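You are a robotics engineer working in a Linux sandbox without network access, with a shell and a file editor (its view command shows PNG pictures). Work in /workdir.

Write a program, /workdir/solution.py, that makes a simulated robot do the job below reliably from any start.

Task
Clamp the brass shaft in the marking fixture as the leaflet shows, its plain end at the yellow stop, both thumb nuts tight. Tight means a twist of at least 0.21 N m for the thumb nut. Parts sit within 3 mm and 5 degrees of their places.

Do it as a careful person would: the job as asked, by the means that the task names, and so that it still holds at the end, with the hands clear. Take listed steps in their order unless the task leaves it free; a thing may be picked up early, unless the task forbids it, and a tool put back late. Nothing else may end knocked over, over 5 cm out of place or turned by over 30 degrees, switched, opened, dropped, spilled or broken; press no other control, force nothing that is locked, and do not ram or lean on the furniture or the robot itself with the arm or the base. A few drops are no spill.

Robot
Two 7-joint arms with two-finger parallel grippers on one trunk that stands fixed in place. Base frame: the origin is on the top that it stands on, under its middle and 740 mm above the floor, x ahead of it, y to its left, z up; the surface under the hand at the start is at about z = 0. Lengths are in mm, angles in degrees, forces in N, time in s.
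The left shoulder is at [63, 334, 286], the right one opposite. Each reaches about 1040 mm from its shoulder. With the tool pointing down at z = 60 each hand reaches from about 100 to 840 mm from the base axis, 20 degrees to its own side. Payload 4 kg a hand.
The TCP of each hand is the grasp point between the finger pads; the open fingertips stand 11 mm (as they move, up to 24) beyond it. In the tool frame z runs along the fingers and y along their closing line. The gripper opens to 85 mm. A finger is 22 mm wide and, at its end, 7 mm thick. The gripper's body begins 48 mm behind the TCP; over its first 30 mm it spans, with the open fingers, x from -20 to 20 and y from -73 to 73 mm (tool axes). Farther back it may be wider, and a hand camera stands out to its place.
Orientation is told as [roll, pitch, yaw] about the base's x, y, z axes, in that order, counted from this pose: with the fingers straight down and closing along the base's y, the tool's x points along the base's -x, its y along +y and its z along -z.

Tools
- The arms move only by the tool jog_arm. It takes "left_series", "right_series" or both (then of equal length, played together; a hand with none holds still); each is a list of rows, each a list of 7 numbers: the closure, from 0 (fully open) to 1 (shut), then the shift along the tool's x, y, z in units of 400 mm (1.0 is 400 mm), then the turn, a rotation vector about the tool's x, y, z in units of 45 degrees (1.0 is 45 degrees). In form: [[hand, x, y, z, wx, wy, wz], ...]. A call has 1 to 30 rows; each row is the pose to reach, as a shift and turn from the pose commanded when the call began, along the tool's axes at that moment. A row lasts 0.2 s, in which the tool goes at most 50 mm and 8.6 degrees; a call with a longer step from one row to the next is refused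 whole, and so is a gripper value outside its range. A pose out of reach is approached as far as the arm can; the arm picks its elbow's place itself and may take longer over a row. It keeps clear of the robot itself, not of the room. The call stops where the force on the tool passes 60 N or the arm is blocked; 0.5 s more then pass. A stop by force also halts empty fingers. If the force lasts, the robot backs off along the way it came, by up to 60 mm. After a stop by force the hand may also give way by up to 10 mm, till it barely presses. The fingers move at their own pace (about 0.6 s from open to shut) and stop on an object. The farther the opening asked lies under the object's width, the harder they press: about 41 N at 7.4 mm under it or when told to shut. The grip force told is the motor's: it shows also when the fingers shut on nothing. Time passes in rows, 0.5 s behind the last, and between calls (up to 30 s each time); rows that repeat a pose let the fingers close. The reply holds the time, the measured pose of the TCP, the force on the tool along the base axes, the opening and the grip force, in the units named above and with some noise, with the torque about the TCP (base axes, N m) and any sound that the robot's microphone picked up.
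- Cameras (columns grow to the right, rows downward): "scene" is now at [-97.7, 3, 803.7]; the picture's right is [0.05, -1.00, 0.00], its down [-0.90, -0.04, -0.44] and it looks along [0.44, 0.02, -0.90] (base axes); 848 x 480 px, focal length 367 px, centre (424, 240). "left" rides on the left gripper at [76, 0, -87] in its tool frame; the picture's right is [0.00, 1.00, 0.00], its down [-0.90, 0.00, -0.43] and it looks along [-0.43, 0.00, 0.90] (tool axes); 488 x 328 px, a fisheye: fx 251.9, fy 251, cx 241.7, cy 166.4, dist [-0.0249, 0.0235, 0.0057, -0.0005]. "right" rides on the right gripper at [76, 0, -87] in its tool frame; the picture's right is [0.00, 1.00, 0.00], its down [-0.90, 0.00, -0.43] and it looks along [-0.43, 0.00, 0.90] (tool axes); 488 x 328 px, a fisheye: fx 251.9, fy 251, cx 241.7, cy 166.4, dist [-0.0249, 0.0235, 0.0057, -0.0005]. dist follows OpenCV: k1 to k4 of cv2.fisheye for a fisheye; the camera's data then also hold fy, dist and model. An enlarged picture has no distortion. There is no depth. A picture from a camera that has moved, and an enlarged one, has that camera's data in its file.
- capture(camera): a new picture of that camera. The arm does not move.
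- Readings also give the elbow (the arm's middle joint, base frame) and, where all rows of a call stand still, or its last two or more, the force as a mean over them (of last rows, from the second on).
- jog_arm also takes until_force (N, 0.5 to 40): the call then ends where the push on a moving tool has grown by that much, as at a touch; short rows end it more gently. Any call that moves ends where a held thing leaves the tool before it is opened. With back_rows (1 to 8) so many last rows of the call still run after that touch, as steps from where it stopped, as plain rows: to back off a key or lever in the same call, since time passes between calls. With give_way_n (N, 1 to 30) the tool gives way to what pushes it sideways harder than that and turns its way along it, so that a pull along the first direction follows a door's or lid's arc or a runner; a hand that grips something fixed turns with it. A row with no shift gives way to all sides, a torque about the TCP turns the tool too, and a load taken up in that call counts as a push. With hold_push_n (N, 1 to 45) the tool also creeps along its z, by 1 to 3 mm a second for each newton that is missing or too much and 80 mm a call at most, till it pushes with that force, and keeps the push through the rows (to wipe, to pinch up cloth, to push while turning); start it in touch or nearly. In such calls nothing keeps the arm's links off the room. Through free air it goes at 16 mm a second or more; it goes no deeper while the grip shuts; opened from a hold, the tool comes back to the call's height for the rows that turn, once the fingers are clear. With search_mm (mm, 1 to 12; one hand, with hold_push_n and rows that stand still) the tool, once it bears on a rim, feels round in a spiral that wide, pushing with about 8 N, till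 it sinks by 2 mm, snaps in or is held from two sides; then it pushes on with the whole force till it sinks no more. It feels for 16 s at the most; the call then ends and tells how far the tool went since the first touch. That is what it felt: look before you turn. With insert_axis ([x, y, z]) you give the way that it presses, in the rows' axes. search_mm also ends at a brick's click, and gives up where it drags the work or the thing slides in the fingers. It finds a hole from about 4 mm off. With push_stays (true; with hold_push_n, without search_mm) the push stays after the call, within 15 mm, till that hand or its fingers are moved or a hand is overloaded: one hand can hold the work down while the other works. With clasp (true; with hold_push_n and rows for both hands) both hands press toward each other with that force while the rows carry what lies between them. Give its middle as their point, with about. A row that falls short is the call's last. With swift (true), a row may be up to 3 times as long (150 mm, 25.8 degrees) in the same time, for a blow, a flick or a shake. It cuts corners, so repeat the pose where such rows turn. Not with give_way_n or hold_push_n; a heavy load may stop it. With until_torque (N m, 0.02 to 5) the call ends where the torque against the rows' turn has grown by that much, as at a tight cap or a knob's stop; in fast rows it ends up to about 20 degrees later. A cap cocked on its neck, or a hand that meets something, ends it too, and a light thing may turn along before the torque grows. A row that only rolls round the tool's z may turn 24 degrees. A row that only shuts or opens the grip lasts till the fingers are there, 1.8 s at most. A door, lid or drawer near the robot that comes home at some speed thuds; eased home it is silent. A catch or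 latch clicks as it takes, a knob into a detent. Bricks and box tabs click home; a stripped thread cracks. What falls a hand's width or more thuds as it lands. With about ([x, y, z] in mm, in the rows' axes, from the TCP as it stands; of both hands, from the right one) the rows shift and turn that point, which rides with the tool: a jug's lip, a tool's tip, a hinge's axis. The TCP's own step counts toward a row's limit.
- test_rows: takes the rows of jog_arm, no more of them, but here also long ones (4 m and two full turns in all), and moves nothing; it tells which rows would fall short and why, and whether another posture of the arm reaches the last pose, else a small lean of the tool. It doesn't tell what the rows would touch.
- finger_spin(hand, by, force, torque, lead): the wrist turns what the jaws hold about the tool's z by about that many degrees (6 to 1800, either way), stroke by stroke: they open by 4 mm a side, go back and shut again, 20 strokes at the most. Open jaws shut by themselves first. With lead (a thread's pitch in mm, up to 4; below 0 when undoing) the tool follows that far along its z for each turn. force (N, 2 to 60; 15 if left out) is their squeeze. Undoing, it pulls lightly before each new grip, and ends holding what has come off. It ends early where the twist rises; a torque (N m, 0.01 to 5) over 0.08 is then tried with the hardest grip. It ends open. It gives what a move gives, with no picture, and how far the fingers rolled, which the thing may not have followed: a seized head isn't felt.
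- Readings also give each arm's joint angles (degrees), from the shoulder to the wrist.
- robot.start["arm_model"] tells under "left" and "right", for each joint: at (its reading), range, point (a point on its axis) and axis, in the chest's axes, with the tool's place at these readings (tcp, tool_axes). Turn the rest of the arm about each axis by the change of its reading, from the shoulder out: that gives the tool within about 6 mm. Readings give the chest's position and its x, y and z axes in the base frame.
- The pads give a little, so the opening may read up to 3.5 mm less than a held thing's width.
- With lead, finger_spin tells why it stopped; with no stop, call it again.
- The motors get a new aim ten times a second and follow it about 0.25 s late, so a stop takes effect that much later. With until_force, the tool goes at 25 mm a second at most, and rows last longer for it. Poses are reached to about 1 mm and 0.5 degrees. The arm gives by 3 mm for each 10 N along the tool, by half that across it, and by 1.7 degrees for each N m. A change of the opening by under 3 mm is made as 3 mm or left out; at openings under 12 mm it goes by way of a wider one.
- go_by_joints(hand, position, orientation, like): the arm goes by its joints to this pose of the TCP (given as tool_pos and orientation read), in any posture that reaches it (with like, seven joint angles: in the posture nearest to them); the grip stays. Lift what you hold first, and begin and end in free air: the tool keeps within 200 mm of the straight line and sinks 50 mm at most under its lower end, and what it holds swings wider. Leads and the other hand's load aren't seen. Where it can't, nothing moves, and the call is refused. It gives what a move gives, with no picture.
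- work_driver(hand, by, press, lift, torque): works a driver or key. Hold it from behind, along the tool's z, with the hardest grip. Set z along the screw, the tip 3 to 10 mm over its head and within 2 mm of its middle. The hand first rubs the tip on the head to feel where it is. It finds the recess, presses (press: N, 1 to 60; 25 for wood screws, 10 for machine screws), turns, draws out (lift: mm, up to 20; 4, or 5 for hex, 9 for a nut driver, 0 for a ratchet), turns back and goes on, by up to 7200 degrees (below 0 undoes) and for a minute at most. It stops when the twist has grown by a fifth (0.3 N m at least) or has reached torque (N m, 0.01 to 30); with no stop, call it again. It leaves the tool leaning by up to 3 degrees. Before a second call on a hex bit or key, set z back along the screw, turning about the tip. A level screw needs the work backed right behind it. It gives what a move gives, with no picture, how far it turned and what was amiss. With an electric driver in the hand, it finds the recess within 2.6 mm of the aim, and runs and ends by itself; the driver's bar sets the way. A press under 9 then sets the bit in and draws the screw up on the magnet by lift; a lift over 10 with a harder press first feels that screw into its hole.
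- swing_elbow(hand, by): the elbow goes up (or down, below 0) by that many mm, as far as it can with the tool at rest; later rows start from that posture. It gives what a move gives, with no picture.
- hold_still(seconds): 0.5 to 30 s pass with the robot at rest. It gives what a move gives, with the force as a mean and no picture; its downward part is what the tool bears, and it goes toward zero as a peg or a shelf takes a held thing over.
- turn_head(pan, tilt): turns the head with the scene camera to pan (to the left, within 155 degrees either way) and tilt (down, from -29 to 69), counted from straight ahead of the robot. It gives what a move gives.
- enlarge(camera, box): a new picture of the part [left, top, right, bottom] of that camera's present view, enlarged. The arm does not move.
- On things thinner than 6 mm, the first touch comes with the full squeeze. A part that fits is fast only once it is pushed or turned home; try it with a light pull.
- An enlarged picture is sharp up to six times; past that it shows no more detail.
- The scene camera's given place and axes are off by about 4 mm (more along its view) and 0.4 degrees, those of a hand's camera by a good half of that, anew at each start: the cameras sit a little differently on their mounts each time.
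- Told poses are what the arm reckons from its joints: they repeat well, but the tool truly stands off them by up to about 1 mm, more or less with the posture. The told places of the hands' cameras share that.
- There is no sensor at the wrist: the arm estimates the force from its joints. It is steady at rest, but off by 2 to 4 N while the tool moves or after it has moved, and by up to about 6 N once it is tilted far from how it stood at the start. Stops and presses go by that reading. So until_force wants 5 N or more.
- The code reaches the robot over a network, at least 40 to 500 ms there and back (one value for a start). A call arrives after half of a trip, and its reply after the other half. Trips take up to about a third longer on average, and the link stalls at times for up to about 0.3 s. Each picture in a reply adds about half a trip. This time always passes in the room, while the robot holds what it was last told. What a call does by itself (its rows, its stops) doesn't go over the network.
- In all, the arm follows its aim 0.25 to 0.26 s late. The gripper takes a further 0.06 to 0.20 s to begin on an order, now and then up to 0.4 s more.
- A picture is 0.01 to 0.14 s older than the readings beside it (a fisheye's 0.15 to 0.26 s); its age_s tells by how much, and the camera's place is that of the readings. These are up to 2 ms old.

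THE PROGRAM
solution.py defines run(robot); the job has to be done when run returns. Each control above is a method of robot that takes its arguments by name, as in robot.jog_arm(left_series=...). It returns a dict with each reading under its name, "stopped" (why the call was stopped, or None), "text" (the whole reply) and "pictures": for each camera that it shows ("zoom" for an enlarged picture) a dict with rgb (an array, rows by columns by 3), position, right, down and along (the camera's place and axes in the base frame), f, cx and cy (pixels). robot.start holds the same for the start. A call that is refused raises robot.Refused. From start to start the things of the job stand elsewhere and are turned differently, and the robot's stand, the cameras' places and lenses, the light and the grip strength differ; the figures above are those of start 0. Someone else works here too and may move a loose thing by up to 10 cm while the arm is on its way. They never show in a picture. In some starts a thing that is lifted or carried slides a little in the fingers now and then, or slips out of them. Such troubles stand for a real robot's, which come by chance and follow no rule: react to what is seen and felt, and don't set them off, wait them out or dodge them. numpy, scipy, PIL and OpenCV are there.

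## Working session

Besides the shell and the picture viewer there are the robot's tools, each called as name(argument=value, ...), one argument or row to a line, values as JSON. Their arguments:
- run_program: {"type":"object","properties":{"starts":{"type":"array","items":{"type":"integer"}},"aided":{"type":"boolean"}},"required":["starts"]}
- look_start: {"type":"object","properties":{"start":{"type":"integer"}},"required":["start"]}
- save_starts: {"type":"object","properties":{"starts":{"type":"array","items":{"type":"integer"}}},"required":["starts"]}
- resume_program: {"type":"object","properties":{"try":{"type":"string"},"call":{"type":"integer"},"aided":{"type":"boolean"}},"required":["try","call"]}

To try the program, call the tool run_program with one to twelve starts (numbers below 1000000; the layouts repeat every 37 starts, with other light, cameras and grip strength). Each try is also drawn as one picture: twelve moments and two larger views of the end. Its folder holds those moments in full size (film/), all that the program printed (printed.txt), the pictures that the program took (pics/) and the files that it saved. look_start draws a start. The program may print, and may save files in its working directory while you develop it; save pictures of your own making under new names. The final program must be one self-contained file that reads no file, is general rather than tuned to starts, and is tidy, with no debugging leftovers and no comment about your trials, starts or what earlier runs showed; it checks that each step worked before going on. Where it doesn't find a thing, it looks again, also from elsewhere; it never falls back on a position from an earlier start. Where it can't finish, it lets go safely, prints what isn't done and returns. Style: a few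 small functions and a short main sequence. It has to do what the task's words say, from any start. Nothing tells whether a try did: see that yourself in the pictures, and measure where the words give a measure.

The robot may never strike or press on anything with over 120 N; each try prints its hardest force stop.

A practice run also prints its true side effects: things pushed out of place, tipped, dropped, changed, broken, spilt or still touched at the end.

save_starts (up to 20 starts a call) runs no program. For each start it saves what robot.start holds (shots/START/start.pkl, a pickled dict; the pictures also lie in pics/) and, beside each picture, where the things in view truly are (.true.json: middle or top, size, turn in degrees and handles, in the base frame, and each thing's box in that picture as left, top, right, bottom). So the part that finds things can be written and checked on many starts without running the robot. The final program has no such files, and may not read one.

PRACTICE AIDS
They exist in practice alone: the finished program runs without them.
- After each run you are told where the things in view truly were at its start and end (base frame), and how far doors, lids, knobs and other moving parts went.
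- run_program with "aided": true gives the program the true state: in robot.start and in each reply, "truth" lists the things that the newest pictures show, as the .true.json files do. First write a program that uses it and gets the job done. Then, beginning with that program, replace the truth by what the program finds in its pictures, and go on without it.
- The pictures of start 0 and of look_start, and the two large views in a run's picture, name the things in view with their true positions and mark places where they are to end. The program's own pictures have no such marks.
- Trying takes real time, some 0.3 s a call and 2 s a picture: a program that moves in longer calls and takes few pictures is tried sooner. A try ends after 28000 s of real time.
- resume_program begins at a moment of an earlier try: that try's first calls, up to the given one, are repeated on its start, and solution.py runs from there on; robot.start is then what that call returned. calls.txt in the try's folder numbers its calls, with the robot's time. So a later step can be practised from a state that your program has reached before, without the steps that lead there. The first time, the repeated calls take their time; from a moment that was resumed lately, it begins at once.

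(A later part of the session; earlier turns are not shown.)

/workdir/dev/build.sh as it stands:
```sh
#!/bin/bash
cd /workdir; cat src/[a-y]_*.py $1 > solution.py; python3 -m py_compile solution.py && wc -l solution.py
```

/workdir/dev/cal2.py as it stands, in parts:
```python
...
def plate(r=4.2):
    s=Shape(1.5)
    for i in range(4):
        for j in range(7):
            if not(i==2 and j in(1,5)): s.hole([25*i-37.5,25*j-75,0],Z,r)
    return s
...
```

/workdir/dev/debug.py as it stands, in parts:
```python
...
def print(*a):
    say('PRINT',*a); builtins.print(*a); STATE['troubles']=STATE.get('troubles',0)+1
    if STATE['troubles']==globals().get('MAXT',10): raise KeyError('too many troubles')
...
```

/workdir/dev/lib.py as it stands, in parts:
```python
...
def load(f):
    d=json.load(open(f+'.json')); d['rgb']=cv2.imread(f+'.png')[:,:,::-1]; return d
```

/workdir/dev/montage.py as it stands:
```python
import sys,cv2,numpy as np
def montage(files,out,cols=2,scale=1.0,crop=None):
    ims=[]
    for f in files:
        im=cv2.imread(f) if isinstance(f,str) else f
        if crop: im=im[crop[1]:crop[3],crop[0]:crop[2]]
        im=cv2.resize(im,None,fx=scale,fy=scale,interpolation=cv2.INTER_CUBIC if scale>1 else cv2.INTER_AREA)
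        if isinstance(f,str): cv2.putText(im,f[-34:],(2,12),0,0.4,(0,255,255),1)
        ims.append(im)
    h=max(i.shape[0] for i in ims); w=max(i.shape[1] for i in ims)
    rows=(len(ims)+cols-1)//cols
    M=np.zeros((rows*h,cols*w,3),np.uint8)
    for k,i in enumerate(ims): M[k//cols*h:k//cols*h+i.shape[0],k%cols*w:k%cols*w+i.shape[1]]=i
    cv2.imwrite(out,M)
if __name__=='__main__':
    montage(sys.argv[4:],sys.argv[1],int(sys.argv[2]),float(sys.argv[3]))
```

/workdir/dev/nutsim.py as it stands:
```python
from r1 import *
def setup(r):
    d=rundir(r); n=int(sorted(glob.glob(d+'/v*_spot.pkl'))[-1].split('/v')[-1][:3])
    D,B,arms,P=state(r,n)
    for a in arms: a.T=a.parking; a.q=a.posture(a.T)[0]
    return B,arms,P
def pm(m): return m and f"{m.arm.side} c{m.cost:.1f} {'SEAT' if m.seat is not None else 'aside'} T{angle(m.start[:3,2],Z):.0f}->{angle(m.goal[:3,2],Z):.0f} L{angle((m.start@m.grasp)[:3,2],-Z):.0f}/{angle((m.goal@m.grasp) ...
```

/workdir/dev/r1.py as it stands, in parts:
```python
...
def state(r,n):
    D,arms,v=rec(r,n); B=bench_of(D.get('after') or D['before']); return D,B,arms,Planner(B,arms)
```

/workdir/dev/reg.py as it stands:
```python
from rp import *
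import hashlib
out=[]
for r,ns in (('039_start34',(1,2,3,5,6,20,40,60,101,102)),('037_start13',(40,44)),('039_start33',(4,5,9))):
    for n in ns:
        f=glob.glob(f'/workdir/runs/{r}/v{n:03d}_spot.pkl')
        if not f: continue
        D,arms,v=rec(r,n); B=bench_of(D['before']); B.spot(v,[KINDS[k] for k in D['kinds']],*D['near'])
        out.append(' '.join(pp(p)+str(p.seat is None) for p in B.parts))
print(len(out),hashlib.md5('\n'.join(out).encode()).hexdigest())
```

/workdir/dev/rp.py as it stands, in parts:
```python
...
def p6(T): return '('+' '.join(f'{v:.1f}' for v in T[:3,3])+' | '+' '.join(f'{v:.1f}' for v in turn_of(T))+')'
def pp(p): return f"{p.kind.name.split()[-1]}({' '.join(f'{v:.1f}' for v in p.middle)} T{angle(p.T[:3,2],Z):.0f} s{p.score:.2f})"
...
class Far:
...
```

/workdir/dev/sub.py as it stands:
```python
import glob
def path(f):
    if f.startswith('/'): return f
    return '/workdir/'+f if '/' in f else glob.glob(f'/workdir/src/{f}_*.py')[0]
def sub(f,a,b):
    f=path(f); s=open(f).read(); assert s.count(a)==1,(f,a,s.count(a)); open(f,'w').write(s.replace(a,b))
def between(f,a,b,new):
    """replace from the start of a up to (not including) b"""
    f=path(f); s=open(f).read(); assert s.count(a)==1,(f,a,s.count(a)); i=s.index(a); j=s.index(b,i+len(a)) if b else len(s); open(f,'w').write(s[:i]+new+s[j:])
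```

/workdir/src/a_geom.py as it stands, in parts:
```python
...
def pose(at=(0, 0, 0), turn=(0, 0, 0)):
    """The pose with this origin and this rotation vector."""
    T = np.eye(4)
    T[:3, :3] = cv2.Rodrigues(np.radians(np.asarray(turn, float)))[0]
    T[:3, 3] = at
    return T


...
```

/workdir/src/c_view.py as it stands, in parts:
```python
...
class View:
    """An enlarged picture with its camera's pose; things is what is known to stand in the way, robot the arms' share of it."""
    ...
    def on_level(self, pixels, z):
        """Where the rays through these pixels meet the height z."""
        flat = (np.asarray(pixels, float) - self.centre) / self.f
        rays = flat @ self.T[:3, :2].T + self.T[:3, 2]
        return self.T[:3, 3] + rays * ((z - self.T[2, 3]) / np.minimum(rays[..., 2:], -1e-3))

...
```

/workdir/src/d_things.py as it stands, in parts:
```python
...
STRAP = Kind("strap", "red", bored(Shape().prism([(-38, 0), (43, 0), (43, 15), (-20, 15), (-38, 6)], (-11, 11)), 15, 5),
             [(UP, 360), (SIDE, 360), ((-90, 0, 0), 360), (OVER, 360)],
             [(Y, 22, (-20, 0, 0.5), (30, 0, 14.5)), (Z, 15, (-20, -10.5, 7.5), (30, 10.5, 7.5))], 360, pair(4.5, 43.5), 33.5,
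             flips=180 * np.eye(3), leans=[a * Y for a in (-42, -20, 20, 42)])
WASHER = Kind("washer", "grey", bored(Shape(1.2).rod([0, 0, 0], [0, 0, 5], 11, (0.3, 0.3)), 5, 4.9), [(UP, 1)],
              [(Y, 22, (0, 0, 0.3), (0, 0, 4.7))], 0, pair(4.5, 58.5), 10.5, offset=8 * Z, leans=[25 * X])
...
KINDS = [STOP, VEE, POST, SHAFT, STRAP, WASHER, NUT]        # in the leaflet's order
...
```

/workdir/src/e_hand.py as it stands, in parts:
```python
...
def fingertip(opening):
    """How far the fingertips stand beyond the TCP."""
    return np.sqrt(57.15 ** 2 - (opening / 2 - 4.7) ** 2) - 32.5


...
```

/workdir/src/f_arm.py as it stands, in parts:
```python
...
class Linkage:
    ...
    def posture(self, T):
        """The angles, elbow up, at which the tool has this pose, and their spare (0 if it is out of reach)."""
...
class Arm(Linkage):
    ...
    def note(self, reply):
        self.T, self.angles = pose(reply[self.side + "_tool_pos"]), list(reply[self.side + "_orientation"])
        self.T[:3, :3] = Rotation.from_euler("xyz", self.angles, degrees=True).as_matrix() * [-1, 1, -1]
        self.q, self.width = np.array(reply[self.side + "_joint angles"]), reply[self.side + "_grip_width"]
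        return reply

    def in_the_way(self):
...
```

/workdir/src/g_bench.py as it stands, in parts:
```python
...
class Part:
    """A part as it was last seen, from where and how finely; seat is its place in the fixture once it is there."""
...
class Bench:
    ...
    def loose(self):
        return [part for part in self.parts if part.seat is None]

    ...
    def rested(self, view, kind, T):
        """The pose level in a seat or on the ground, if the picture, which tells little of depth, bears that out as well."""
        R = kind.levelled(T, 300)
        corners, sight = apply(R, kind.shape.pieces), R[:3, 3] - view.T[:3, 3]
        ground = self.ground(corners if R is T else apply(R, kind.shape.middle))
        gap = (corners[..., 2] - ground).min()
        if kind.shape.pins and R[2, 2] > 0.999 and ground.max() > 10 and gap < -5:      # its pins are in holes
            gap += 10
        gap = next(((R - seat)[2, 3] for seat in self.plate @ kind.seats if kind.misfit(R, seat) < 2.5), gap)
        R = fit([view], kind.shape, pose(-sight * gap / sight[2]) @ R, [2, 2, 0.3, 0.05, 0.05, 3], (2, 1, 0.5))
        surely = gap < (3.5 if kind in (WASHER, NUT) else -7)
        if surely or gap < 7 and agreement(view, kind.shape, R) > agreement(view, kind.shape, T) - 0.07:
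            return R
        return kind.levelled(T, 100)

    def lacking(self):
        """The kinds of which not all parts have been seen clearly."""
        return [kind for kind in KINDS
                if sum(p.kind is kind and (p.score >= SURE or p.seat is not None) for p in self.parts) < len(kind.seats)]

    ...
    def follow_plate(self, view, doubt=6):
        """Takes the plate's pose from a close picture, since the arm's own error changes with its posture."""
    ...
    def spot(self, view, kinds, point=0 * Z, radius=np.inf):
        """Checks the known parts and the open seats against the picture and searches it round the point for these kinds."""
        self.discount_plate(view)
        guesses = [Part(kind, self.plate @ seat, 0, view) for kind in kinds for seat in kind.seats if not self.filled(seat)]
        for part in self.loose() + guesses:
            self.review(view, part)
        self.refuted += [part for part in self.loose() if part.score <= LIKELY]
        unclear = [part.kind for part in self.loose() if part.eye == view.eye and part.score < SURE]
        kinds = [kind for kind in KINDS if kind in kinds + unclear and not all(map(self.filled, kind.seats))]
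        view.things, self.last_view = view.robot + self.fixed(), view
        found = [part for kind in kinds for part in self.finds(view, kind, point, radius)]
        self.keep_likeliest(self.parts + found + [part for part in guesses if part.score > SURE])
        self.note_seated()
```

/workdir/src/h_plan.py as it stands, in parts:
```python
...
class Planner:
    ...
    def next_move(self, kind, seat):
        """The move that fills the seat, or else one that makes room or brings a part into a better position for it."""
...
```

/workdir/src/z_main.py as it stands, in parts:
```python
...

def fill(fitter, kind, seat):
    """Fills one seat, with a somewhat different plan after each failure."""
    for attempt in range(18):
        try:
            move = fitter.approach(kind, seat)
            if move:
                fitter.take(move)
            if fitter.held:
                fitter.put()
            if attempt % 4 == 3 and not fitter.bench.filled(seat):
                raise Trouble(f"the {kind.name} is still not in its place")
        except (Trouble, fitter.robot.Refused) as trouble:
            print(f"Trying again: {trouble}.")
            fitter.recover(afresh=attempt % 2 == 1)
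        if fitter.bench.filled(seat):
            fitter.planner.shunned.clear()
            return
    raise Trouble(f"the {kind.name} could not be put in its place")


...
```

run_program(
  starts=[764,767,747,707,808,909],
)

```text
start 764: the program ran to its end; ended at 1919 s after 906 calls; force stops 0; side effects: none; picture: runs/041_start764/film.png
truly, at the start (base frame, mm): end stop middle [153.0, -149.0, 10.0], turned -57.0 degrees; turned brass shaft middle [229.0, -290.0, 12.0], turned -176.0 degrees; vee block middle [390.0, 26.0, 21.0], turned -68.0 degrees; heel post middle [352.0, 217.0, 27.0], turned 10.0 degrees; clamp strap middle [124.0, -580.0, 8.0], turned -39.0 degrees; thick washer middle [245.0, -344.0, 9.0], turned -81.0 degrees; vee block middle [383.0, -207.0, 21.0], turned 115.0 degrees; heel post middle [396.0, -138.0, 27.0], turned -144.0 degrees; clamp strap middle [433.0, -530.0, 8.0], turned 72.0 degrees; thick washer middle [197.0, -405.0, 9.0], turned -84.0 degrees; thumb nut middle [121.0, -418.0, 8.0], turned 143.0 degrees; thumb nut middle [157.0, -486.0, 14.0], turned 85.0 degrees; leaflet middle [541.0, -229.0, 133.0], turned -87.0 degrees
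truly, at the end (base frame, mm): end stop middle [230.0, -231.0, 33.0], turned -90.0 degrees; turned brass shaft middle [230.0, -148.0, 49.0], turned -90.0 degrees; vee block middle [230.0, -105.0, 28.0], turned -90.0 degrees; heel post middle [292.0, -105.0, 34.0], turned -6.0 degrees; clamp strap middle [261.0, -105.0, 68.0], turned -90.0 degrees; thick washer middle [258.0, -205.0, 78.0], turned -83.0 degrees; vee block middle [230.0, -205.0, 28.0], turned -90.0 degrees; heel post middle [292.0, -205.0, 34.0], turned -129.0 degrees; clamp strap middle [262.0, -205.0, 68.0], turned -90.0 degrees; thick washer middle [259.0, -105.0, 78.0], turned -81.0 degrees; thumb nut middle [259.0, -105.0, 88.0], turned -176.0 degrees; thumb nut middle [259.0, -205.0, 88.0], turned -96.0 degrees
Trying again: the right arm did not arrive (stopped in row 3 (right hand): the held thing left the tool; the commanded pose is now the measured one).
Trying again: no way was found to bring the shaft to its place.
Trying again: the left arm did not arrive (stopped in row 3 (left hand): the held thing left the tool; the commanded pose is now the measured one).
Trying again: the left arm did not arrive (None).
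The shaft is clamped and both thumb nuts are tight.

start 767: the program ran to its end; ended at 1442 s after 670 calls; force stops 0; side effects: none; picture: runs/041_start767/film.png
truly, at the start (base frame, mm): end stop middle [206.0, 337.0, 10.0], turned -50.0 degrees; turned brass shaft middle [440.0, -174.0, 12.0], turned -119.0 degrees; vee block middle [435.0, 445.0, 21.0], turned 29.0 degrees; heel post middle [259.0, 567.0, 27.0], turned 104.0 degrees; clamp strap middle [458.0, 12.0, 8.0], turned 1.0 degrees; thick washer middle [275.0, 12.0, 9.0], turned -52.0 degrees; vee block middle [450.0, 216.0, 21.0], turned -176.0 degrees; heel post middle [152.0, 377.0, 27.0], turned -132.0 degrees; clamp strap middle [171.0, 59.0, 8.0], turned -166.0 degrees; thick washer middle [261.0, -77.0, 9.0], turned -89.0 degrees; thumb nut middle [284.0, -195.0, 14.0], turned -180.0 degrees; thumb nut middle [167.0, -193.0, 8.0], turned 53.0 degrees; leaflet middle [599.0, 218.0, 133.0], turned -88.0 degrees
truly, at the end (base frame, mm): end stop middle [280.0, 119.0, 33.0], turned 90.0 degrees; turned brass shaft middle [280.0, 202.0, 49.0], turned -90.0 degrees; vee block middle [280.0, 245.0, 28.0], turned 90.0 degrees; heel post middle [343.0, 145.0, 34.0], turned 104.0 degrees; clamp strap middle [311.0, 144.0, 68.0], turned -90.0 degrees; thick washer middle [309.0, 245.0, 78.0], turned -43.0 degrees; vee block middle [280.0, 145.0, 28.0], turned 90.0 degrees; heel post middle [343.0, 244.0, 34.0], turned 124.0 degrees; clamp strap middle [311.0, 244.0, 68.0], turned -90.0 degrees; thumb nut middle [309.0, 245.0, 88.0], turned -180.0 degrees; thumb nut middle [309.0, 145.0, 88.0], turned 5.0 degrees
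Trying again: the right arm did not arrive (stopped in row 6 (right hand): the held thing left the tool; the commanded pose is now the measured one).
Trying again: the fingers did not close squarely on the washer.
The shaft is clamped and both thumb nuts are tight.

start 747: the program ran to its end; ended at 1532 s after 701 calls; force stops 0; side effects: none; picture: runs/041_start747/film.png
truly, at the start (base frame, mm): end stop middle [160.0, -227.0, 26.0], turned -73.0 degrees; turned brass shaft middle [359.0, -438.0, 18.0], turned 23.0 degrees; vee block middle [439.0, 8.0, 21.0], turned 160.0 degrees; heel post middle [141.0, 151.0, 27.0], turned -172.0 degrees; clamp strap middle [461.0, -538.0, 8.0], turned -95.0 degrees; thick washer middle [270.0, -371.0, 9.0], turned -86.0 degrees; vee block middle [416.0, -131.0, 21.0], turned -104.0 degrees; heel post middle [203.0, -4.0, 27.0], turned -117.0 degrees; clamp strap middle [394.0, -611.0, 8.0], turned 49.0 degrees; thick washer middle [255.0, -452.0, 13.0], turned -83.0 degrees; thumb nut middle [273.0, -521.0, 14.0], turned -172.0 degrees; thumb nut middle [242.0, -588.0, 8.0], turned -7.0 degrees; leaflet middle [594.0, -215.0, 133.0], turned -93.0 degrees
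truly, at the end (base frame, mm): end stop middle [280.0, -282.0, 33.0], turned -90.0 degrees; turned brass shaft middle [280.0, -198.0, 49.0], turned -90.0 degrees; vee block middle [280.0, -255.0, 28.0], turned 90.0 degrees; heel post middle [342.0, -155.0, 34.0], turned -19.0 degrees; clamp strap middle [312.0, -255.0, 68.0], turned -89.0 degrees; thick washer middle [309.0, -156.0, 78.0], turned -83.0 degrees; vee block middle [280.0, -155.0, 28.0], turned -90.0 degrees; heel post middle [342.0, -255.0, 34.0], turned -119.0 degrees; clamp strap middle [312.0, -156.0, 68.0], turned -88.0 degrees; thick washer middle [309.0, -256.0, 78.0], turned -81.0 degrees; thumb nut middle [309.0, -255.0, 88.0], turned 120.0 degrees; thumb nut middle [309.0, -155.0, 88.0], turned -56.0 degrees
Trying again: the right arm did not arrive (stopped in row 9 (right hand): the held thing left the tool; the commanded pose is now the measured one).
Trying again: the left arm did not arrive (stopped in row 15 (left hand): the held thing left the tool; the commanded pose is now the measured one).
Trying again: the right arm did not arrive (stopped in row 4 (right hand): the held thing left the tool; the commanded pose is now the measured one).
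Trying again: the fingers met something on their way to the washer.
The shaft is clamped and both thumb nuts are tight.

start 707: the program ran to its end; ended at 9569 s after 4983 calls; force stops 0; side effects: none; picture: runs/041_start707/film.png
truly, at the start (base frame, mm): end stop middle [112.0, 98.0, 26.0], turned -21.0 degrees; turned brass shaft middle [275.0, -413.0, 23.0], turned -90.0 degrees; vee block middle [230.0, 150.0, 26.0], turned -90.0 degrees; heel post middle [146.0, -26.0, 27.0], turned -113.0 degrees; clamp strap middle [378.0, -292.0, 8.0], turned 151.0 degrees; thick washer middle [230.0, -324.0, 9.0], turned -86.0 degrees; vee block middle [383.0, 152.0, 21.0], turned -29.0 degrees; heel post middle [136.0, -128.0, 27.0], turned 167.0 degrees; clamp strap middle [311.0, -575.0, 8.0], turned -111.0 degrees; thick washer middle [227.0, -418.0, 9.0], turned -104.0 degrees; thumb nut middle [121.0, -432.0, 8.0], turned 118.0 degrees; thumb nut middle [122.0, -488.0, 8.0], turned 126.0 degrees; leaflet middle [522.0, -53.0, 133.0], turned -90.0 degrees
truly, at the end (base frame, mm): end stop middle [230.0, -231.0, 33.0], turned -90.0 degrees; turned brass shaft middle [230.0, -148.0, 49.0], turned -90.0 degrees; vee block middle [230.0, -105.0, 28.0], turned 90.0 degrees; heel post middle [292.0, -205.0, 34.0], turned -113.0 degrees; clamp strap middle [262.0, -206.0, 68.0], turned -90.0 degrees; thick washer middle [281.0, -107.0, 78.0], turned -109.0 degrees; vee block middle [230.0, -205.0, 28.0], turned -90.0 degrees; heel post middle [293.0, -105.0, 34.0], turned 167.0 degrees; clamp strap middle [261.0, -105.0, 68.0], turned -90.0 degrees; thick washer middle [259.0, -205.0, 78.0], turned -90.0 degrees; thumb nut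 middle [121.0, -432.0, 8.0], turned 118.0 degrees; thumb nut middle [122.0, -488.0, 8.0], turned 126.0 degrees
Trying again: no way was found to bring the washer to its place.
Trying again: no way was found to bring the washer to its place.
Trying again: no way was found to bring the washer to its place.
Trying again: no way was found to bring the washer to its place.
Trying again: no way was found to bring the washer to its place.
Trying again: no way was found to bring the washer to its place.
Trying again: no way was found to bring the washer to its place.
Trying again: no way was found to bring the washer to its place.
Trying again: no way was found to bring the washer to its place.
Trying again: no way was found to bring the washer to its place.
Trying again: no way was found to bring the washer to its place.
Trying again: no way was found to bring the washer to its place.
Trying again: no way was found to bring the washer to its place.
Trying again: no way was found to bring the washer to its place.
Trying again: the washer could not be made out.
Trying again: no way was found to bring the washer to its place.
Trying again: the washer could not be made out.
Stopped, as the washer could not be put in its place. Not fitted: washer, thumb nut, thumb nut.

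start 808: the program ran to its end; ended at 1193 s after 569 calls; force stops 0; side effects: none; picture: runs/041_start808/film.png
truly, at the start (base frame, mm): end stop middle [199.0, -203.0, 26.0], turned 82.0 degrees; turned brass shaft middle [303.0, -372.0, 22.0], turned -101.0 degrees; vee block middle [426.0, -45.0, 21.0], turned 24.0 degrees; heel post middle [114.0, -80.0, 27.0], turned 101.0 degrees; clamp strap middle [554.0, -440.0, 8.0], turned 55.0 degrees; thick washer middle [243.0, -397.0, 9.0], turned -89.0 degrees; vee block middle [450.0, -158.0, 21.0], turned 153.0 degrees; heel post middle [165.0, 158.0, 27.0], turned 122.0 degrees; clamp strap middle [372.0, -620.0, 8.0], turned 117.0 degrees; thick washer middle [278.0, -482.0, 9.0], turned -107.0 degrees; thumb nut middle [192.0, -474.0, 8.0], turned -126.0 degrees; thumb nut middle [169.0, -557.0, 8.0], turned 10.0 degrees; leaflet middle [606.0, -173.0, 133.0], turned -90.0 degrees
truly, at the end (base frame, mm): end stop middle [280.0, -281.0, 33.0], turned 90.0 degrees; turned brass shaft middle [280.0, -198.0, 49.0], turned -90.0 degrees; vee block middle [280.0, -155.0, 28.0], turned 90.0 degrees; heel post middle [342.0, -155.0, 34.0], turned 101.0 degrees; clamp strap middle [312.0, -155.0, 68.0], turned -90.0 degrees; thick washer middle [310.0, -155.0, 78.0], turned -90.0 degrees; vee block middle [280.0, -255.0, 28.0], turned 90.0 degrees; heel post middle [343.0, -255.0, 34.0], turned 122.0 degrees; clamp strap middle [311.0, -255.0, 68.0], turned -90.0 degrees; thick washer middle [309.0, -255.0, 78.0], turned -109.0 degrees; thumb nut middle [309.0, -155.0, 88.0], turned -72.0 degrees; thumb nut middle [309.0, -255.0, 88.0], turned -41.0 degrees
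The shaft is clamped and both thumb nuts are tight.

start 909: the program ran to its end; ended at 1261 s after 612 calls; force stops 0; side effects: none; picture: runs/041_start909/film.png
truly, at the start (base frame, mm): end stop middle [360.0, 38.0, 26.0], turned 113.0 degrees; turned brass shaft middle [376.0, -333.0, 13.0], turned -2.0 degrees; vee block middle [436.0, 190.0, 21.0], turned 62.0 degrees; heel post middle [161.0, 192.0, 9.0], turned -86.0 degrees; clamp strap middle [385.0, -237.0, 8.0], turned -21.0 degrees; thick washer middle [197.0, -245.0, 13.0], turned -104.0 degrees; vee block middle [41.0, 127.0, 21.0], turned 77.0 degrees; heel post middle [73.0, 79.0, 27.0], turned 98.0 degrees; clamp strap middle [376.0, -132.0, 8.0], turned -59.0 degrees; thick washer middle [227.0, -315.0, 9.0], turned -88.0 degrees; thumb nut middle [395.0, -211.0, 23.0], turned -165.0 degrees; thumb nut middle [347.0, -387.0, 8.0], turned 104.0 degrees; leaflet middle [531.0, -79.0, 133.0], turned -90.0 degrees
truly, at the end (base frame, mm): end stop middle [230.0, -131.0, 33.0], turned 90.0 degrees; turned brass shaft middle [230.0, -48.0, 49.0], turned -90.0 degrees; vee block middle [230.0, -105.0, 28.0], turned 90.0 degrees; heel post middle [292.0, -5.0, 34.0], turned -71.0 degrees; clamp strap middle [261.0, -5.0, 68.0], turned -90.0 degrees; thick washer middle [259.0, -5.0, 78.0], turned -104.0 degrees; vee block middle [230.0, -5.0, 28.0], turned -90.0 degrees; heel post middle [293.0, -105.0, 34.0], turned 23.0 degrees; clamp strap middle [261.0, -104.0, 68.0], turned -90.0 degrees; thick washer middle [259.0, -105.0, 78.0], turned -90.0 degrees; thumb nut middle [259.0, -105.0, 88.0], turned 164.0 degrees; thumb nut middle [259.0, -5.0, 88.0],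 turned -81.0 degrees
The shaft is clamped and both thumb nuts are tight.
```

```bash
cd /workdir/runs; for d in 041_*; do echo $d $(stat -c %y $d/printed.txt | cut -c12-19) $(stat -c %y $(ls $d/pics/*.png | head -1) | cut -c12-19); done; cd 041_start707; awk '$4=="capture"{printf "%s:%s ",$1,$2}' calls.txt; cd pics; ls *scene.png | sort -n | head -12 | tr '\n' ' '; N=$(ls *scene.png | sort -n | awk -F_ '$1>200{print $1; exit}'); echo N $N; ../../../dev/py ../../../dev/montage.py /tmp/m6.png 6 0.42 $(ls *zoom.png | sort -n | awk -F_ -v n=$N '$1<n' | tail -18)
```

```text
041_start707 07:45:40 00:00:00
041_start747 04:55:25 00:00:00
041_start764 05:04:24 00:00:00
041_start767 04:53:18 00:00:00
041_start808 04:47:57 00:00:00
041_start909 04:50:36 00:00:00
17:32.0 18:32.5 34:59.6 391:667.8 457:761.7 548:918.8 630:1063.5 725:1228.4 818:1393.5 913:1558.5 999:1718.0 1094:1914.1 1185:2079.7 1285:2276.3 1384:2454.8 1477:2619.2 1582:2834.3 1693:3076.2 1783:3249.7 1872:3422.4 1962:3597.2 2071:3806.1 2171:4001.6 2274:4197.3 2364:4368.8 2468:4576.7 2570:4774.0 2675:4982.2 2769:5172.4 2857:5342.7 2951:5525.6 3042:5706.6 3143:5905.3 3235:6072.0 3330:6257.0 3426:6452.1 3518:6625.7 3608:6807.2 3712:7029.1 3807:7202.4 3907:7410.3 4009:7622.9 4110:7838.9 4212:8052.4 4321:8290.6 4422:8514.6 4521:8713.3 4607:8872.3 4695:9035.2 4787:9200.4 4882:9371.6 000_scene.png 021_scene.png 022_scene.png 041_scene.png 435_scene.png 503_scene.png 597_scene.png 681_scene.png 778_scene.png 873_scene.png 970_scene.png 1057_scene.png N 435
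```

View /tmp/m6.png

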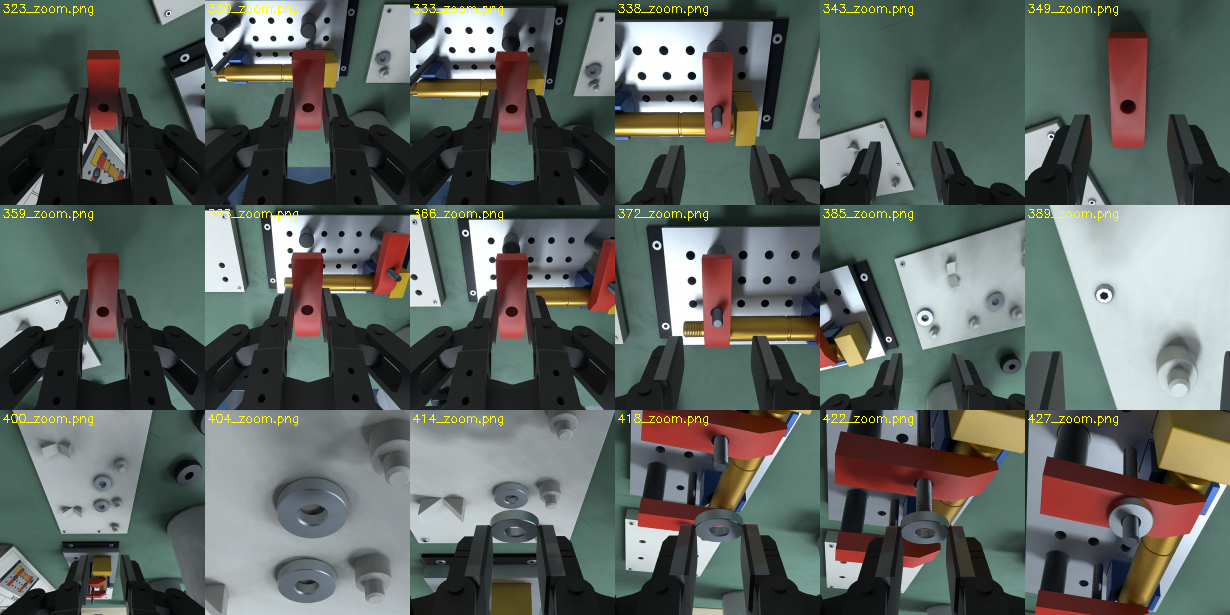

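```bash
cd /workdir/runs/041_start707/pics; ../../../dev/py ../../../dev/montage.py /tmp/m6.png 7 0.42 $(ls *zoom.png | sort -n | awk -F_ '$1>442 && $1<597 && !($1>503 && $1<510)' | head -28)
```

```text
(no output)
```

View /tmp/m6.png

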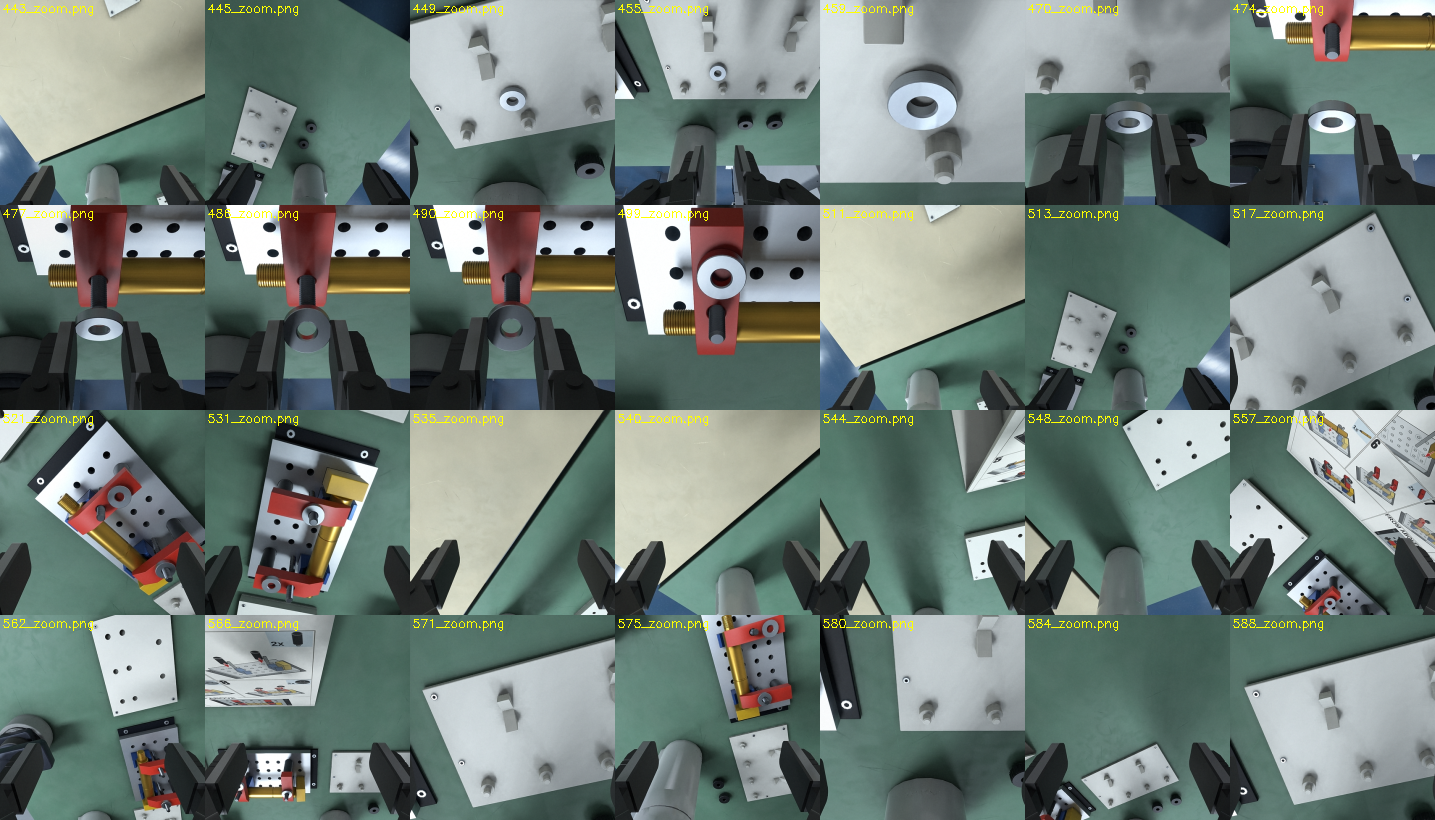

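```bash
cd /workdir; dev/py - <<'E'
from sub import *
sub('g','''        for part in self.loose() + guesses:
''','''        if WASHER in kinds and WASHER in self.lacking():        # one that missed its stud may lie on the strap
            guesses += [Part(WASHER, part.T @ pose([x, 0, 15]), 0, view) for x in (-17, 17, 24, 31, 38)
                        for part in self.parts if part.kind is STRAP and part.seat is not None]
        for part in self.loose() + guesses:
''')
sub('g','''        gap = next(((R - seat)[2, 3]''','''        if kind is WASHER and abs((R - self.plate @ kind.seats[0])[2, 3]) < 8:      # it is on a strap
            gap = (R - self.plate @ kind.seats[0])[2, 3]
        gap = next(((R - seat)[2, 3]''')
sub('f','''reply[self.side + "_grip_width"]
''','''reply[self.side + "_grip_width"]
        self.clock = reply["clock"]
''')
sub('z','''def fill(fitter, kind, seat):
    """Fills one seat, with a somewhat different plan after each failure."""
    for attempt in range(18):
''','''PATIENCE = 1100     # s for one part


def fill(fitter, kind, seat):
    """Fills one seat, with a somewhat different plan after each failure."""
    end = max(arm.clock for arm in fitter.arms) + PATIENCE
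    for attempt in range(18):
        if any(arm.clock > end for arm in fitter.arms):
            break
''')
E
cat > /tmp/t2.py <<'E'
from nutsim import *
D,B,arms,P=state('027_start24',71)
for a in arms: a.T=a.parking; a.q=a.posture(a.T)[0]
d='/workdir/runs/041_start707/pics/'
for n in (499,521,531,427,372):
    B.parts=[]; B.refuted=[]; B.plate=pose([255,-155,19.5])
    for k in KINDS[:6]:
        for s in k.seats[:1 if k is WASHER else 2]:
            if k is WASHER and n in (427,372): continue
            p=Part(k,B.plate@s,.9,Far()); p.seat=s; B.parts.append(p)
    v=View(load(d+f'{n:03d}_zoom'),[]); ok=B.follow_plate(v)
    B.spot(v,[WASHER],v.on_level(np.array(v.rgb.shape[1::-1])/2,78),70)
    print(n,ok,p6(B.plate),[pp(p)+str(p.seat is not None) for p in B.parts if p.kind is WASHER])
    if n==499:
        try: m=P.next_move(WASHER,WASHER.seats[1]); print(pm(m),p6(m.start@m.grasp),fingertip(22))
        except Trouble as e: print(e)
E
dev/py - < /tmp/t2.py & dev/py dev/reg.py; wait; python3 -c "
import pickle; print('clock' in pickle.load(open('/workdir/runs/039_start34/start.pkl','rb')))"; grep -n "self.note(\|\.note(" src/f_arm.py | cut -c1-140
```

```text
499 True (259.8 -156.4 19.1 | 0.0 0.0 0.0) ['washer(264.4 -206.4 80.1 T0 s0.90)True']
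no way was found to bring the washer to its place
521 True (258.2 -154.3 18.5 | 0.0 0.0 0.1) ['washer(262.8 -204.3 79.5 T0 s0.90)True', 'washer(284.8 -105.9 79.5 T0 s0.82)False']
531 True (249.7 -154.2 18.4 | 0.0 0.0 0.0) ['washer(254.3 -204.2 79.4 T0 s0.90)True', 'washer(276.1 -107.3 79.4 T0 s0.90)False']
427 True (255.9 -159.8 18.9 | 0.0 0.0 0.1) ['washer(260.5 -209.8 79.9 T0 s0.86)True']
372 False (255.0 -155.0 19.5 | 0.0 0.0 0.0) []
15 d228fc45f4307684ef2dfa12d443812d
True
119:        self.note(robot.start)
159:            stopped = self.note(self.robot.jog_arm(**self.series(path[i:i + 30]), **options))["stopped"]
205:        reply = self.note(self.robot.finger_spin(hand=self.side, by=by, lead=PITCH if by > 0 else -PITCH, torque=torque))
210:        self.note(self.robot.hold_still(seconds=0.5))
216:            self.note(self.robot.swing_elbow(hand=self.side, by=400))
219:                self.note(self.robot.go_by_joints(hand=self.side, position=self.T[:3, 3].tolist(),
```

```bash
cd /workdir; sed -i 's/for n in (499,521,531,427,372)/for n in (521,531)/; s/if n==499/if 1/' /tmp/t2.py; dev/py - < /tmp/t2.py; python3 - <<'E'
import pickle,glob
D=pickle.load(open(glob.glob('/workdir/runs/012_*/log.pkl')[0],'rb')); print({k:type(v).__name__ for k,v in D.items()})
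E
grep -h -m2 -A1 "go_by_joints stopped\|finger_spin stopped" runs/039_start34/log.txt | cut -c1-110; grep -m3 "" runs/039_start34/calls.txt; dev/build.sh src/z_main.py; awk 'length>130' solution.py | wc -l; python3 -c "import solution"; cp solution.py old/final_v3.py
```

```text
521 True (258.2 -154.3 18.5 | 0.0 0.0 0.1) ['washer(262.8 -204.3 79.5 T0 s0.90)True', 'washer(284.8 -105.9 79.5 T0 s0.82)False']
right c3.4 SEAT T0->0 L0/0 at [ 263. -104.] (284.8 -105.9 102.5 | 178.5 23.5 0.0) 24.30169451697722
531 True (249.7 -154.2 18.4 | 0.0 0.0 0.0) ['washer(254.3 -204.2 79.4 T0 s0.90)True', 'washer(276.1 -107.3 79.4 T0 s0.90)False']
right c3.4 SEAT T0->0 L0/0 at [ 254. -104.] (276.1 -107.3 102.4 | 178.5 23.5 0.0) 24.30169451697722
{'start': 'dict', 'views': 'list'}
[14s c6] go_by_joints stopped: None |  [452.1, 83.0, 330.3] [162.3, -558.8, 330.4]
[18s c9] cal right mount (-2.7 1.1 1.2 | 0.0 0.0 -0.0)
[28s c12] go_by_joints stopped: None |  [162.4, 558.0, 330.1] [162.3, -558.9, 330.4]
[31s c15] cal left mount (-0.7 2.6 -2.4 | 0.0 -0.0 -0.0)
1 0.1 s test_rows
2 1.1 s jog_arm
3 3.8 s swing_elbow
1759 solution.py
0
```

run_program(
  starts=[1010,1111,1212,1313],
)

```text
start 1010: the program ran to its end; ended at 1352 s after 626 calls; force stops 0; side effects: none; picture: runs/042_start1010/film.png
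truly, at the start (base frame, mm): end stop middle [161.0, 191.0, 26.0], turned 126.0 degrees; turned brass shaft middle [371.0, -144.0, 17.0], turned 35.0 degrees; vee block middle [423.0, 387.0, 21.0], turned -153.0 degrees; heel post middle [385.0, 221.0, 9.0], turned -167.0 degrees; clamp strap middle [387.0, -44.0, 8.0], turned -92.0 degrees; thick washer middle [269.0, -79.0, 13.0], turned -70.0 degrees; vee block middle [152.0, 246.0, 21.0], turned 92.0 degrees; heel post middle [442.0, 115.0, 27.0], turned -144.0 degrees; clamp strap middle [198.0, -121.0, 8.0], turned 16.0 degrees; thick washer middle [276.0, -167.0, 9.0], turned -89.0 degrees; thumb nut middle [250.0, -223.0, 14.0], turned 149.0 degrees; thumb nut middle [292.0, -314.0, 8.0], turned 41.0 degrees; leaflet middle [573.0, 134.0, 133.0], turned -92.0 degrees
truly, at the end (base frame, mm): end stop middle [280.0, 19.0, 33.0], turned 90.0 degrees; turned brass shaft middle [280.0, 103.0, 49.0], turned -90.0 degrees; vee block middle [280.0, 45.0, 28.0], turned 90.0 degrees; heel post middle [343.0, 145.0, 34.0], turned -129.0 degrees; clamp strap middle [312.0, 44.0, 68.0], turned -90.0 degrees; vee block middle [280.0, 145.0, 28.0], turned 90.0 degrees; heel post middle [342.0, 45.0, 34.0], turned 155.0 degrees; clamp strap middle [312.0, 144.0, 68.0], turned -90.0 degrees; thumb nut middle [309.0, 45.0, 88.0], turned 99.0 degrees; thumb nut middle [309.0, 145.0, 88.0], turned -8.0 degrees
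The shaft is clamped and both thumb nuts are tight.

start 1111: the program ran to its end; ended at 1359 s after 826 calls; force stops 0; side effects: none; picture: runs/042_start1111/film.png
truly, at the start (base frame, mm): end stop middle [190.0, -40.0, 26.0], turned -169.0 degrees; turned brass shaft middle [325.0, -463.0, 23.0], turned -90.0 degrees; vee block middle [310.0, 199.0, 21.0], turned -39.0 degrees; heel post middle [167.0, 55.0, 27.0], turned 107.0 degrees; clamp strap middle [413.0, -376.0, 8.0], turned 122.0 degrees; thick washer middle [273.0, -398.0, 9.0], turned -90.0 degrees; vee block middle [201.0, -293.0, 21.0], turned 74.0 degrees; heel post middle [434.0, -118.0, 27.0], turned 123.0 degrees; clamp strap middle [101.0, -423.0, 8.0], turned -69.0 degrees; thick washer middle [253.0, -452.0, 13.0], turned -94.0 degrees; thumb nut middle [156.0, -438.0, 8.0], turned 165.0 degrees; thumb nut middle [223.0, -549.0, 11.0], turned 31.0 degrees; leaflet middle [576.0, -259.0, 133.0], turned -91.0 degrees
truly, at the end (base frame, mm): end stop middle [280.0, -281.0, 33.0], turned 90.0 degrees; turned brass shaft middle [280.0, -198.0, 49.0], turned -90.0 degrees; vee block middle [280.0, -255.0, 28.0], turned -90.0 degrees; heel post middle [343.0, -155.0, 34.0], turned 107.0 degrees; clamp strap middle [311.0, -254.0, 68.0], turned -90.0 degrees; thick washer middle [273.0, -398.0, 9.0], turned -90.0 degrees; vee block middle [280.0, -155.0, 28.0], turned 90.0 degrees; heel post middle [343.0, -255.0, 34.0], turned -177.0 degrees; clamp strap middle [101.0, -423.0, 8.0], turned -69.0 degrees; thick washer middle [253.0, -452.0, 13.0], turned -94.0 degrees; thumb nut middle [139.0, -163.0, 8.0], turned -75.0 degrees; thumb nut middle [223.0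, -549.0, 11.0], turned 31.0 degrees
Trying again: no way was found to bring the strap to its place.
Trying again: no way was found to bring the strap to its place.
Trying again: no way was found to bring the strap to its place.
Trying again: no way was found to bring the strap to its place.
Trying again: no way was found to bring the strap to its place.
Trying again: no way was found to bring the strap to its place.
Trying again: no way was found to bring the strap to its place.
Trying again: no way was found to bring the strap to its place.
Trying again: no way was found to bring the strap to its place.
Trying again: no way was found to bring the strap to its place.
Trying again: no way was found to bring the strap to its place.
Trying again: no way was found to bring the strap to its place.
Trying again: no way was found to bring the strap to its place.
Trying again: no way was found to bring the strap to its place.
Trying again: no way was found to bring the strap to its place.
Trying again: no way was found to bring the strap to its place.
Trying again: no way was found to bring the strap to its place.
Stopped, as the strap could not be put in its place. Not fitted: strap, washer, washer, thumb nut, thumb nut.

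start 1212: the program ran to its end; ended at 1555 s after 608 calls; force stops 0; side effects: none; picture: runs/042_start1212/film.png
truly, at the start (base frame, mm): end stop middle [168.0, 280.0, 26.0], turned -60.0 degrees; turned brass shaft middle [275.0, -213.0, 23.0], turned -90.0 degrees; vee block middle [159.0, 410.0, 21.0], turned -6.0 degrees; heel post middle [53.0, 133.0, 27.0], turned 80.0 degrees; clamp strap middle [345.0, -331.0, 8.0], turned -53.0 degrees; thick washer middle [226.0, -136.0, 9.0], turned -91.0 degrees; vee block middle [376.0, 159.0, 21.0], turned 127.0 degrees; heel post middle [419.0, 341.0, 27.0], turned 8.0 degrees; clamp strap middle [353.0, -232.0, 8.0], turned 79.0 degrees; thick washer middle [221.0, -224.0, 9.0], turned -80.0 degrees; thumb nut middle [114.0, -266.0, 8.0], turned 94.0 degrees; thumb nut middle [151.0, -382.0, 8.0], turned -83.0 degrees; leaflet middle [535.0, 6.0, 133.0], turned -97.0 degrees
truly, at the end (base frame, mm): end stop middle [230.0, -31.0, 33.0], turned 90.0 degrees; turned brass shaft middle [230.0, 53.0, 49.0], turned -90.0 degrees; vee block middle [230.0, 95.0, 28.0], turned -90.0 degrees; heel post middle [293.0, -5.0, 34.0], turned 4.0 degrees; clamp strap middle [261.0, -5.0, 68.0], turned -90.0 degrees; thick washer middle [258.0, 95.0, 78.0], turned -91.0 degrees; vee block middle [230.0, -5.0, 28.0], turned 90.0 degrees; heel post middle [292.0, 95.0, 34.0], turned 9.0 degrees; clamp strap middle [261.0, 95.0, 68.0], turned -89.0 degrees; thick washer middle [259.0, -6.0, 78.0], turned -90.0 degrees; thumb nut middle [259.0, -5.0, 88.0], turned -50.0 degrees; thumb nut middle [259.0, 95.0, 88.0], turned 170.0 degrees
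Trying again: the right arm did not arrive (None).
The shaft is clamped and both thumb nuts are tight.

start 1313: the program ran to its end; ended at 1142 s after 559 calls; force stops 0; side effects: none; picture: runs/042_start1313/film.png
truly, at the start (base frame, mm): end stop middle [200.0, 189.0, 26.0], turned -28.0 degrees; turned brass shaft middle [292.0, -269.0, 18.0], turned 0.0 degrees; vee block middle [491.0, 334.0, 21.0], turned -39.0 degrees; heel post middle [485.0, 394.0, 27.0], turned 137.0 degrees; clamp strap middle [171.0, -102.0, 8.0], turned -155.0 degrees; thick washer middle [267.0, -96.0, 9.0], turned -78.0 degrees; vee block middle [158.0, 351.0, 21.0], turned 99.0 degrees; heel post middle [338.0, 242.0, 27.0], turned 90.0 degrees; clamp strap middle [432.0, -198.0, 8.0], turned -103.0 degrees; thick washer middle [281.0, -169.0, 9.0], turned -81.0 degrees; thumb nut middle [213.0, -221.0, 8.0], turned 47.0 degrees; thumb nut middle [253.0, -335.0, 8.0], turned -123.0 degrees; leaflet middle [503.0, 79.0, 133.0], turned -86.0 degrees
truly, at the end (base frame, mm): end stop middle [280.0, 19.0, 33.0], turned -90.0 degrees; turned brass shaft middle [280.0, 102.0, 49.0], turned -90.0 degrees; vee block middle [280.0, 45.0, 28.0], turned -90.0 degrees; heel post middle [343.0, 44.0, 34.0], turned 78.0 degrees; clamp strap middle [311.0, 45.0, 68.0], turned -90.0 degrees; thick washer middle [309.0, 145.0, 78.0], turned -91.0 degrees; vee block middle [280.0, 145.0, 28.0], turned -90.0 degrees; heel post middle [343.0, 145.0, 34.0], turned 90.0 degrees; clamp strap middle [311.0, 145.0, 68.0], turned -90.0 degrees; thick washer middle [309.0, 45.0, 78.0], turned -81.0 degrees; thumb nut middle [309.0, 145.0, 88.0], turned 6.0 degrees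; thumb nut middle [309.0, 45.0, 88.0], turned -160.0 degrees
Trying again: the right arm did not arrive (stopped in row 5 (right hand): the held thing left the tool; the commanded pose is now the measured one).
The shaft is clamped and both thumb nuts are tight.
```

```bash
cd /workdir; cp runs/042_start1010/film.png /tmp/f.png; (cd runs/042_start1010/pics; ls *zoom.png | sort -n | tail -1 | xargs -I{} cp {} /tmp/a1010.png); (cd runs/042_start1111/pics; ../../../dev/py ../../../dev/montage.py /tmp/m7.png 5 0.5 /tmp/a1010.png $(ls *zoom.png | sort -n | tail -9)); ls -d runs/*_start1
```

```text
runs/011_start1
runs/026_start1
```

View /tmp/m7.png

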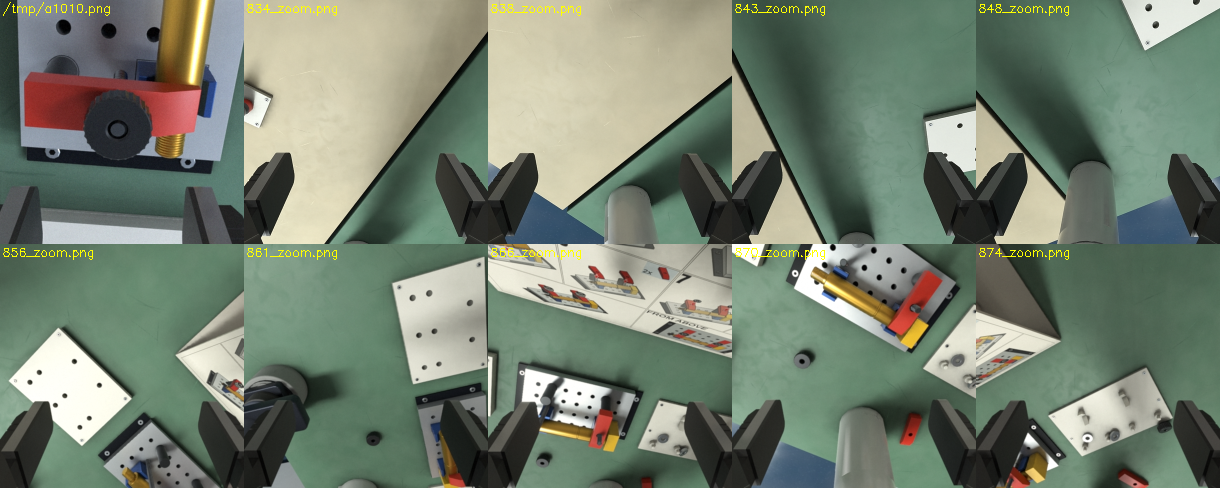

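```bash
cd /workdir; grep -E "FILL strap|plan (strap|nut)|PRINT" runs/026_start1/log.txt | head -12 | cut -c1-120; cmp solution.py runs/042_start1111/solution.py && echo same
```

```text
[519s c248] FILL strap
[519s c248] plan strap(412.3 -378.1 8.0 T2 s0.96) seat right w22 c4.1 L9/8 TRUE[-0.3  2.1  0. ]T0
[532s c253] plan strap(413.5 -377.9 8.0 T0 s0.95) seat right w22 c2.9 L7/8 TRUE[-1.5  1.9  0. ]T0
[540s c256] plan strap(413.7 -378.1 7.9 T0 s0.96) seat right w22 c2.9 L7/8 TRUE[-1.7  2.1  0.1]T0
[576s c277] FILL strap
[576s c277] plan strap(97.9 -423.8 6.6 T6 s0.74) seat left w22 c8.2 L39/38 TRUE[3.1 0.8 1.4]T0
[598s c283] PRINT Trying again: the left arm did not arrive (None).
[602s c287] plan strap(97.9 -423.8 6.6 T6 s0.74) seat left w22 c11.2 L39/38 TRUE[3.1 0.8 1.4]T0
[603s c288] PRINT Trying again: the left arm did not arrive (None).
[627s c306] plan strap(101.8 -424.2 8.3 T0 s0.86) ASIDE right w22 c8.4 L45/45 TRUE[-0.8  1.2 -0.3]T0
[640s c311] plan strap(100.8 -423.6 8.2 T0 s0.93) ASIDE right w22 c7.2 L45/45 TRUE[ 0.2  0.6 -0.2]T0
[649s c313] PRINT Trying again: the right arm did not arrive (None).
same
```

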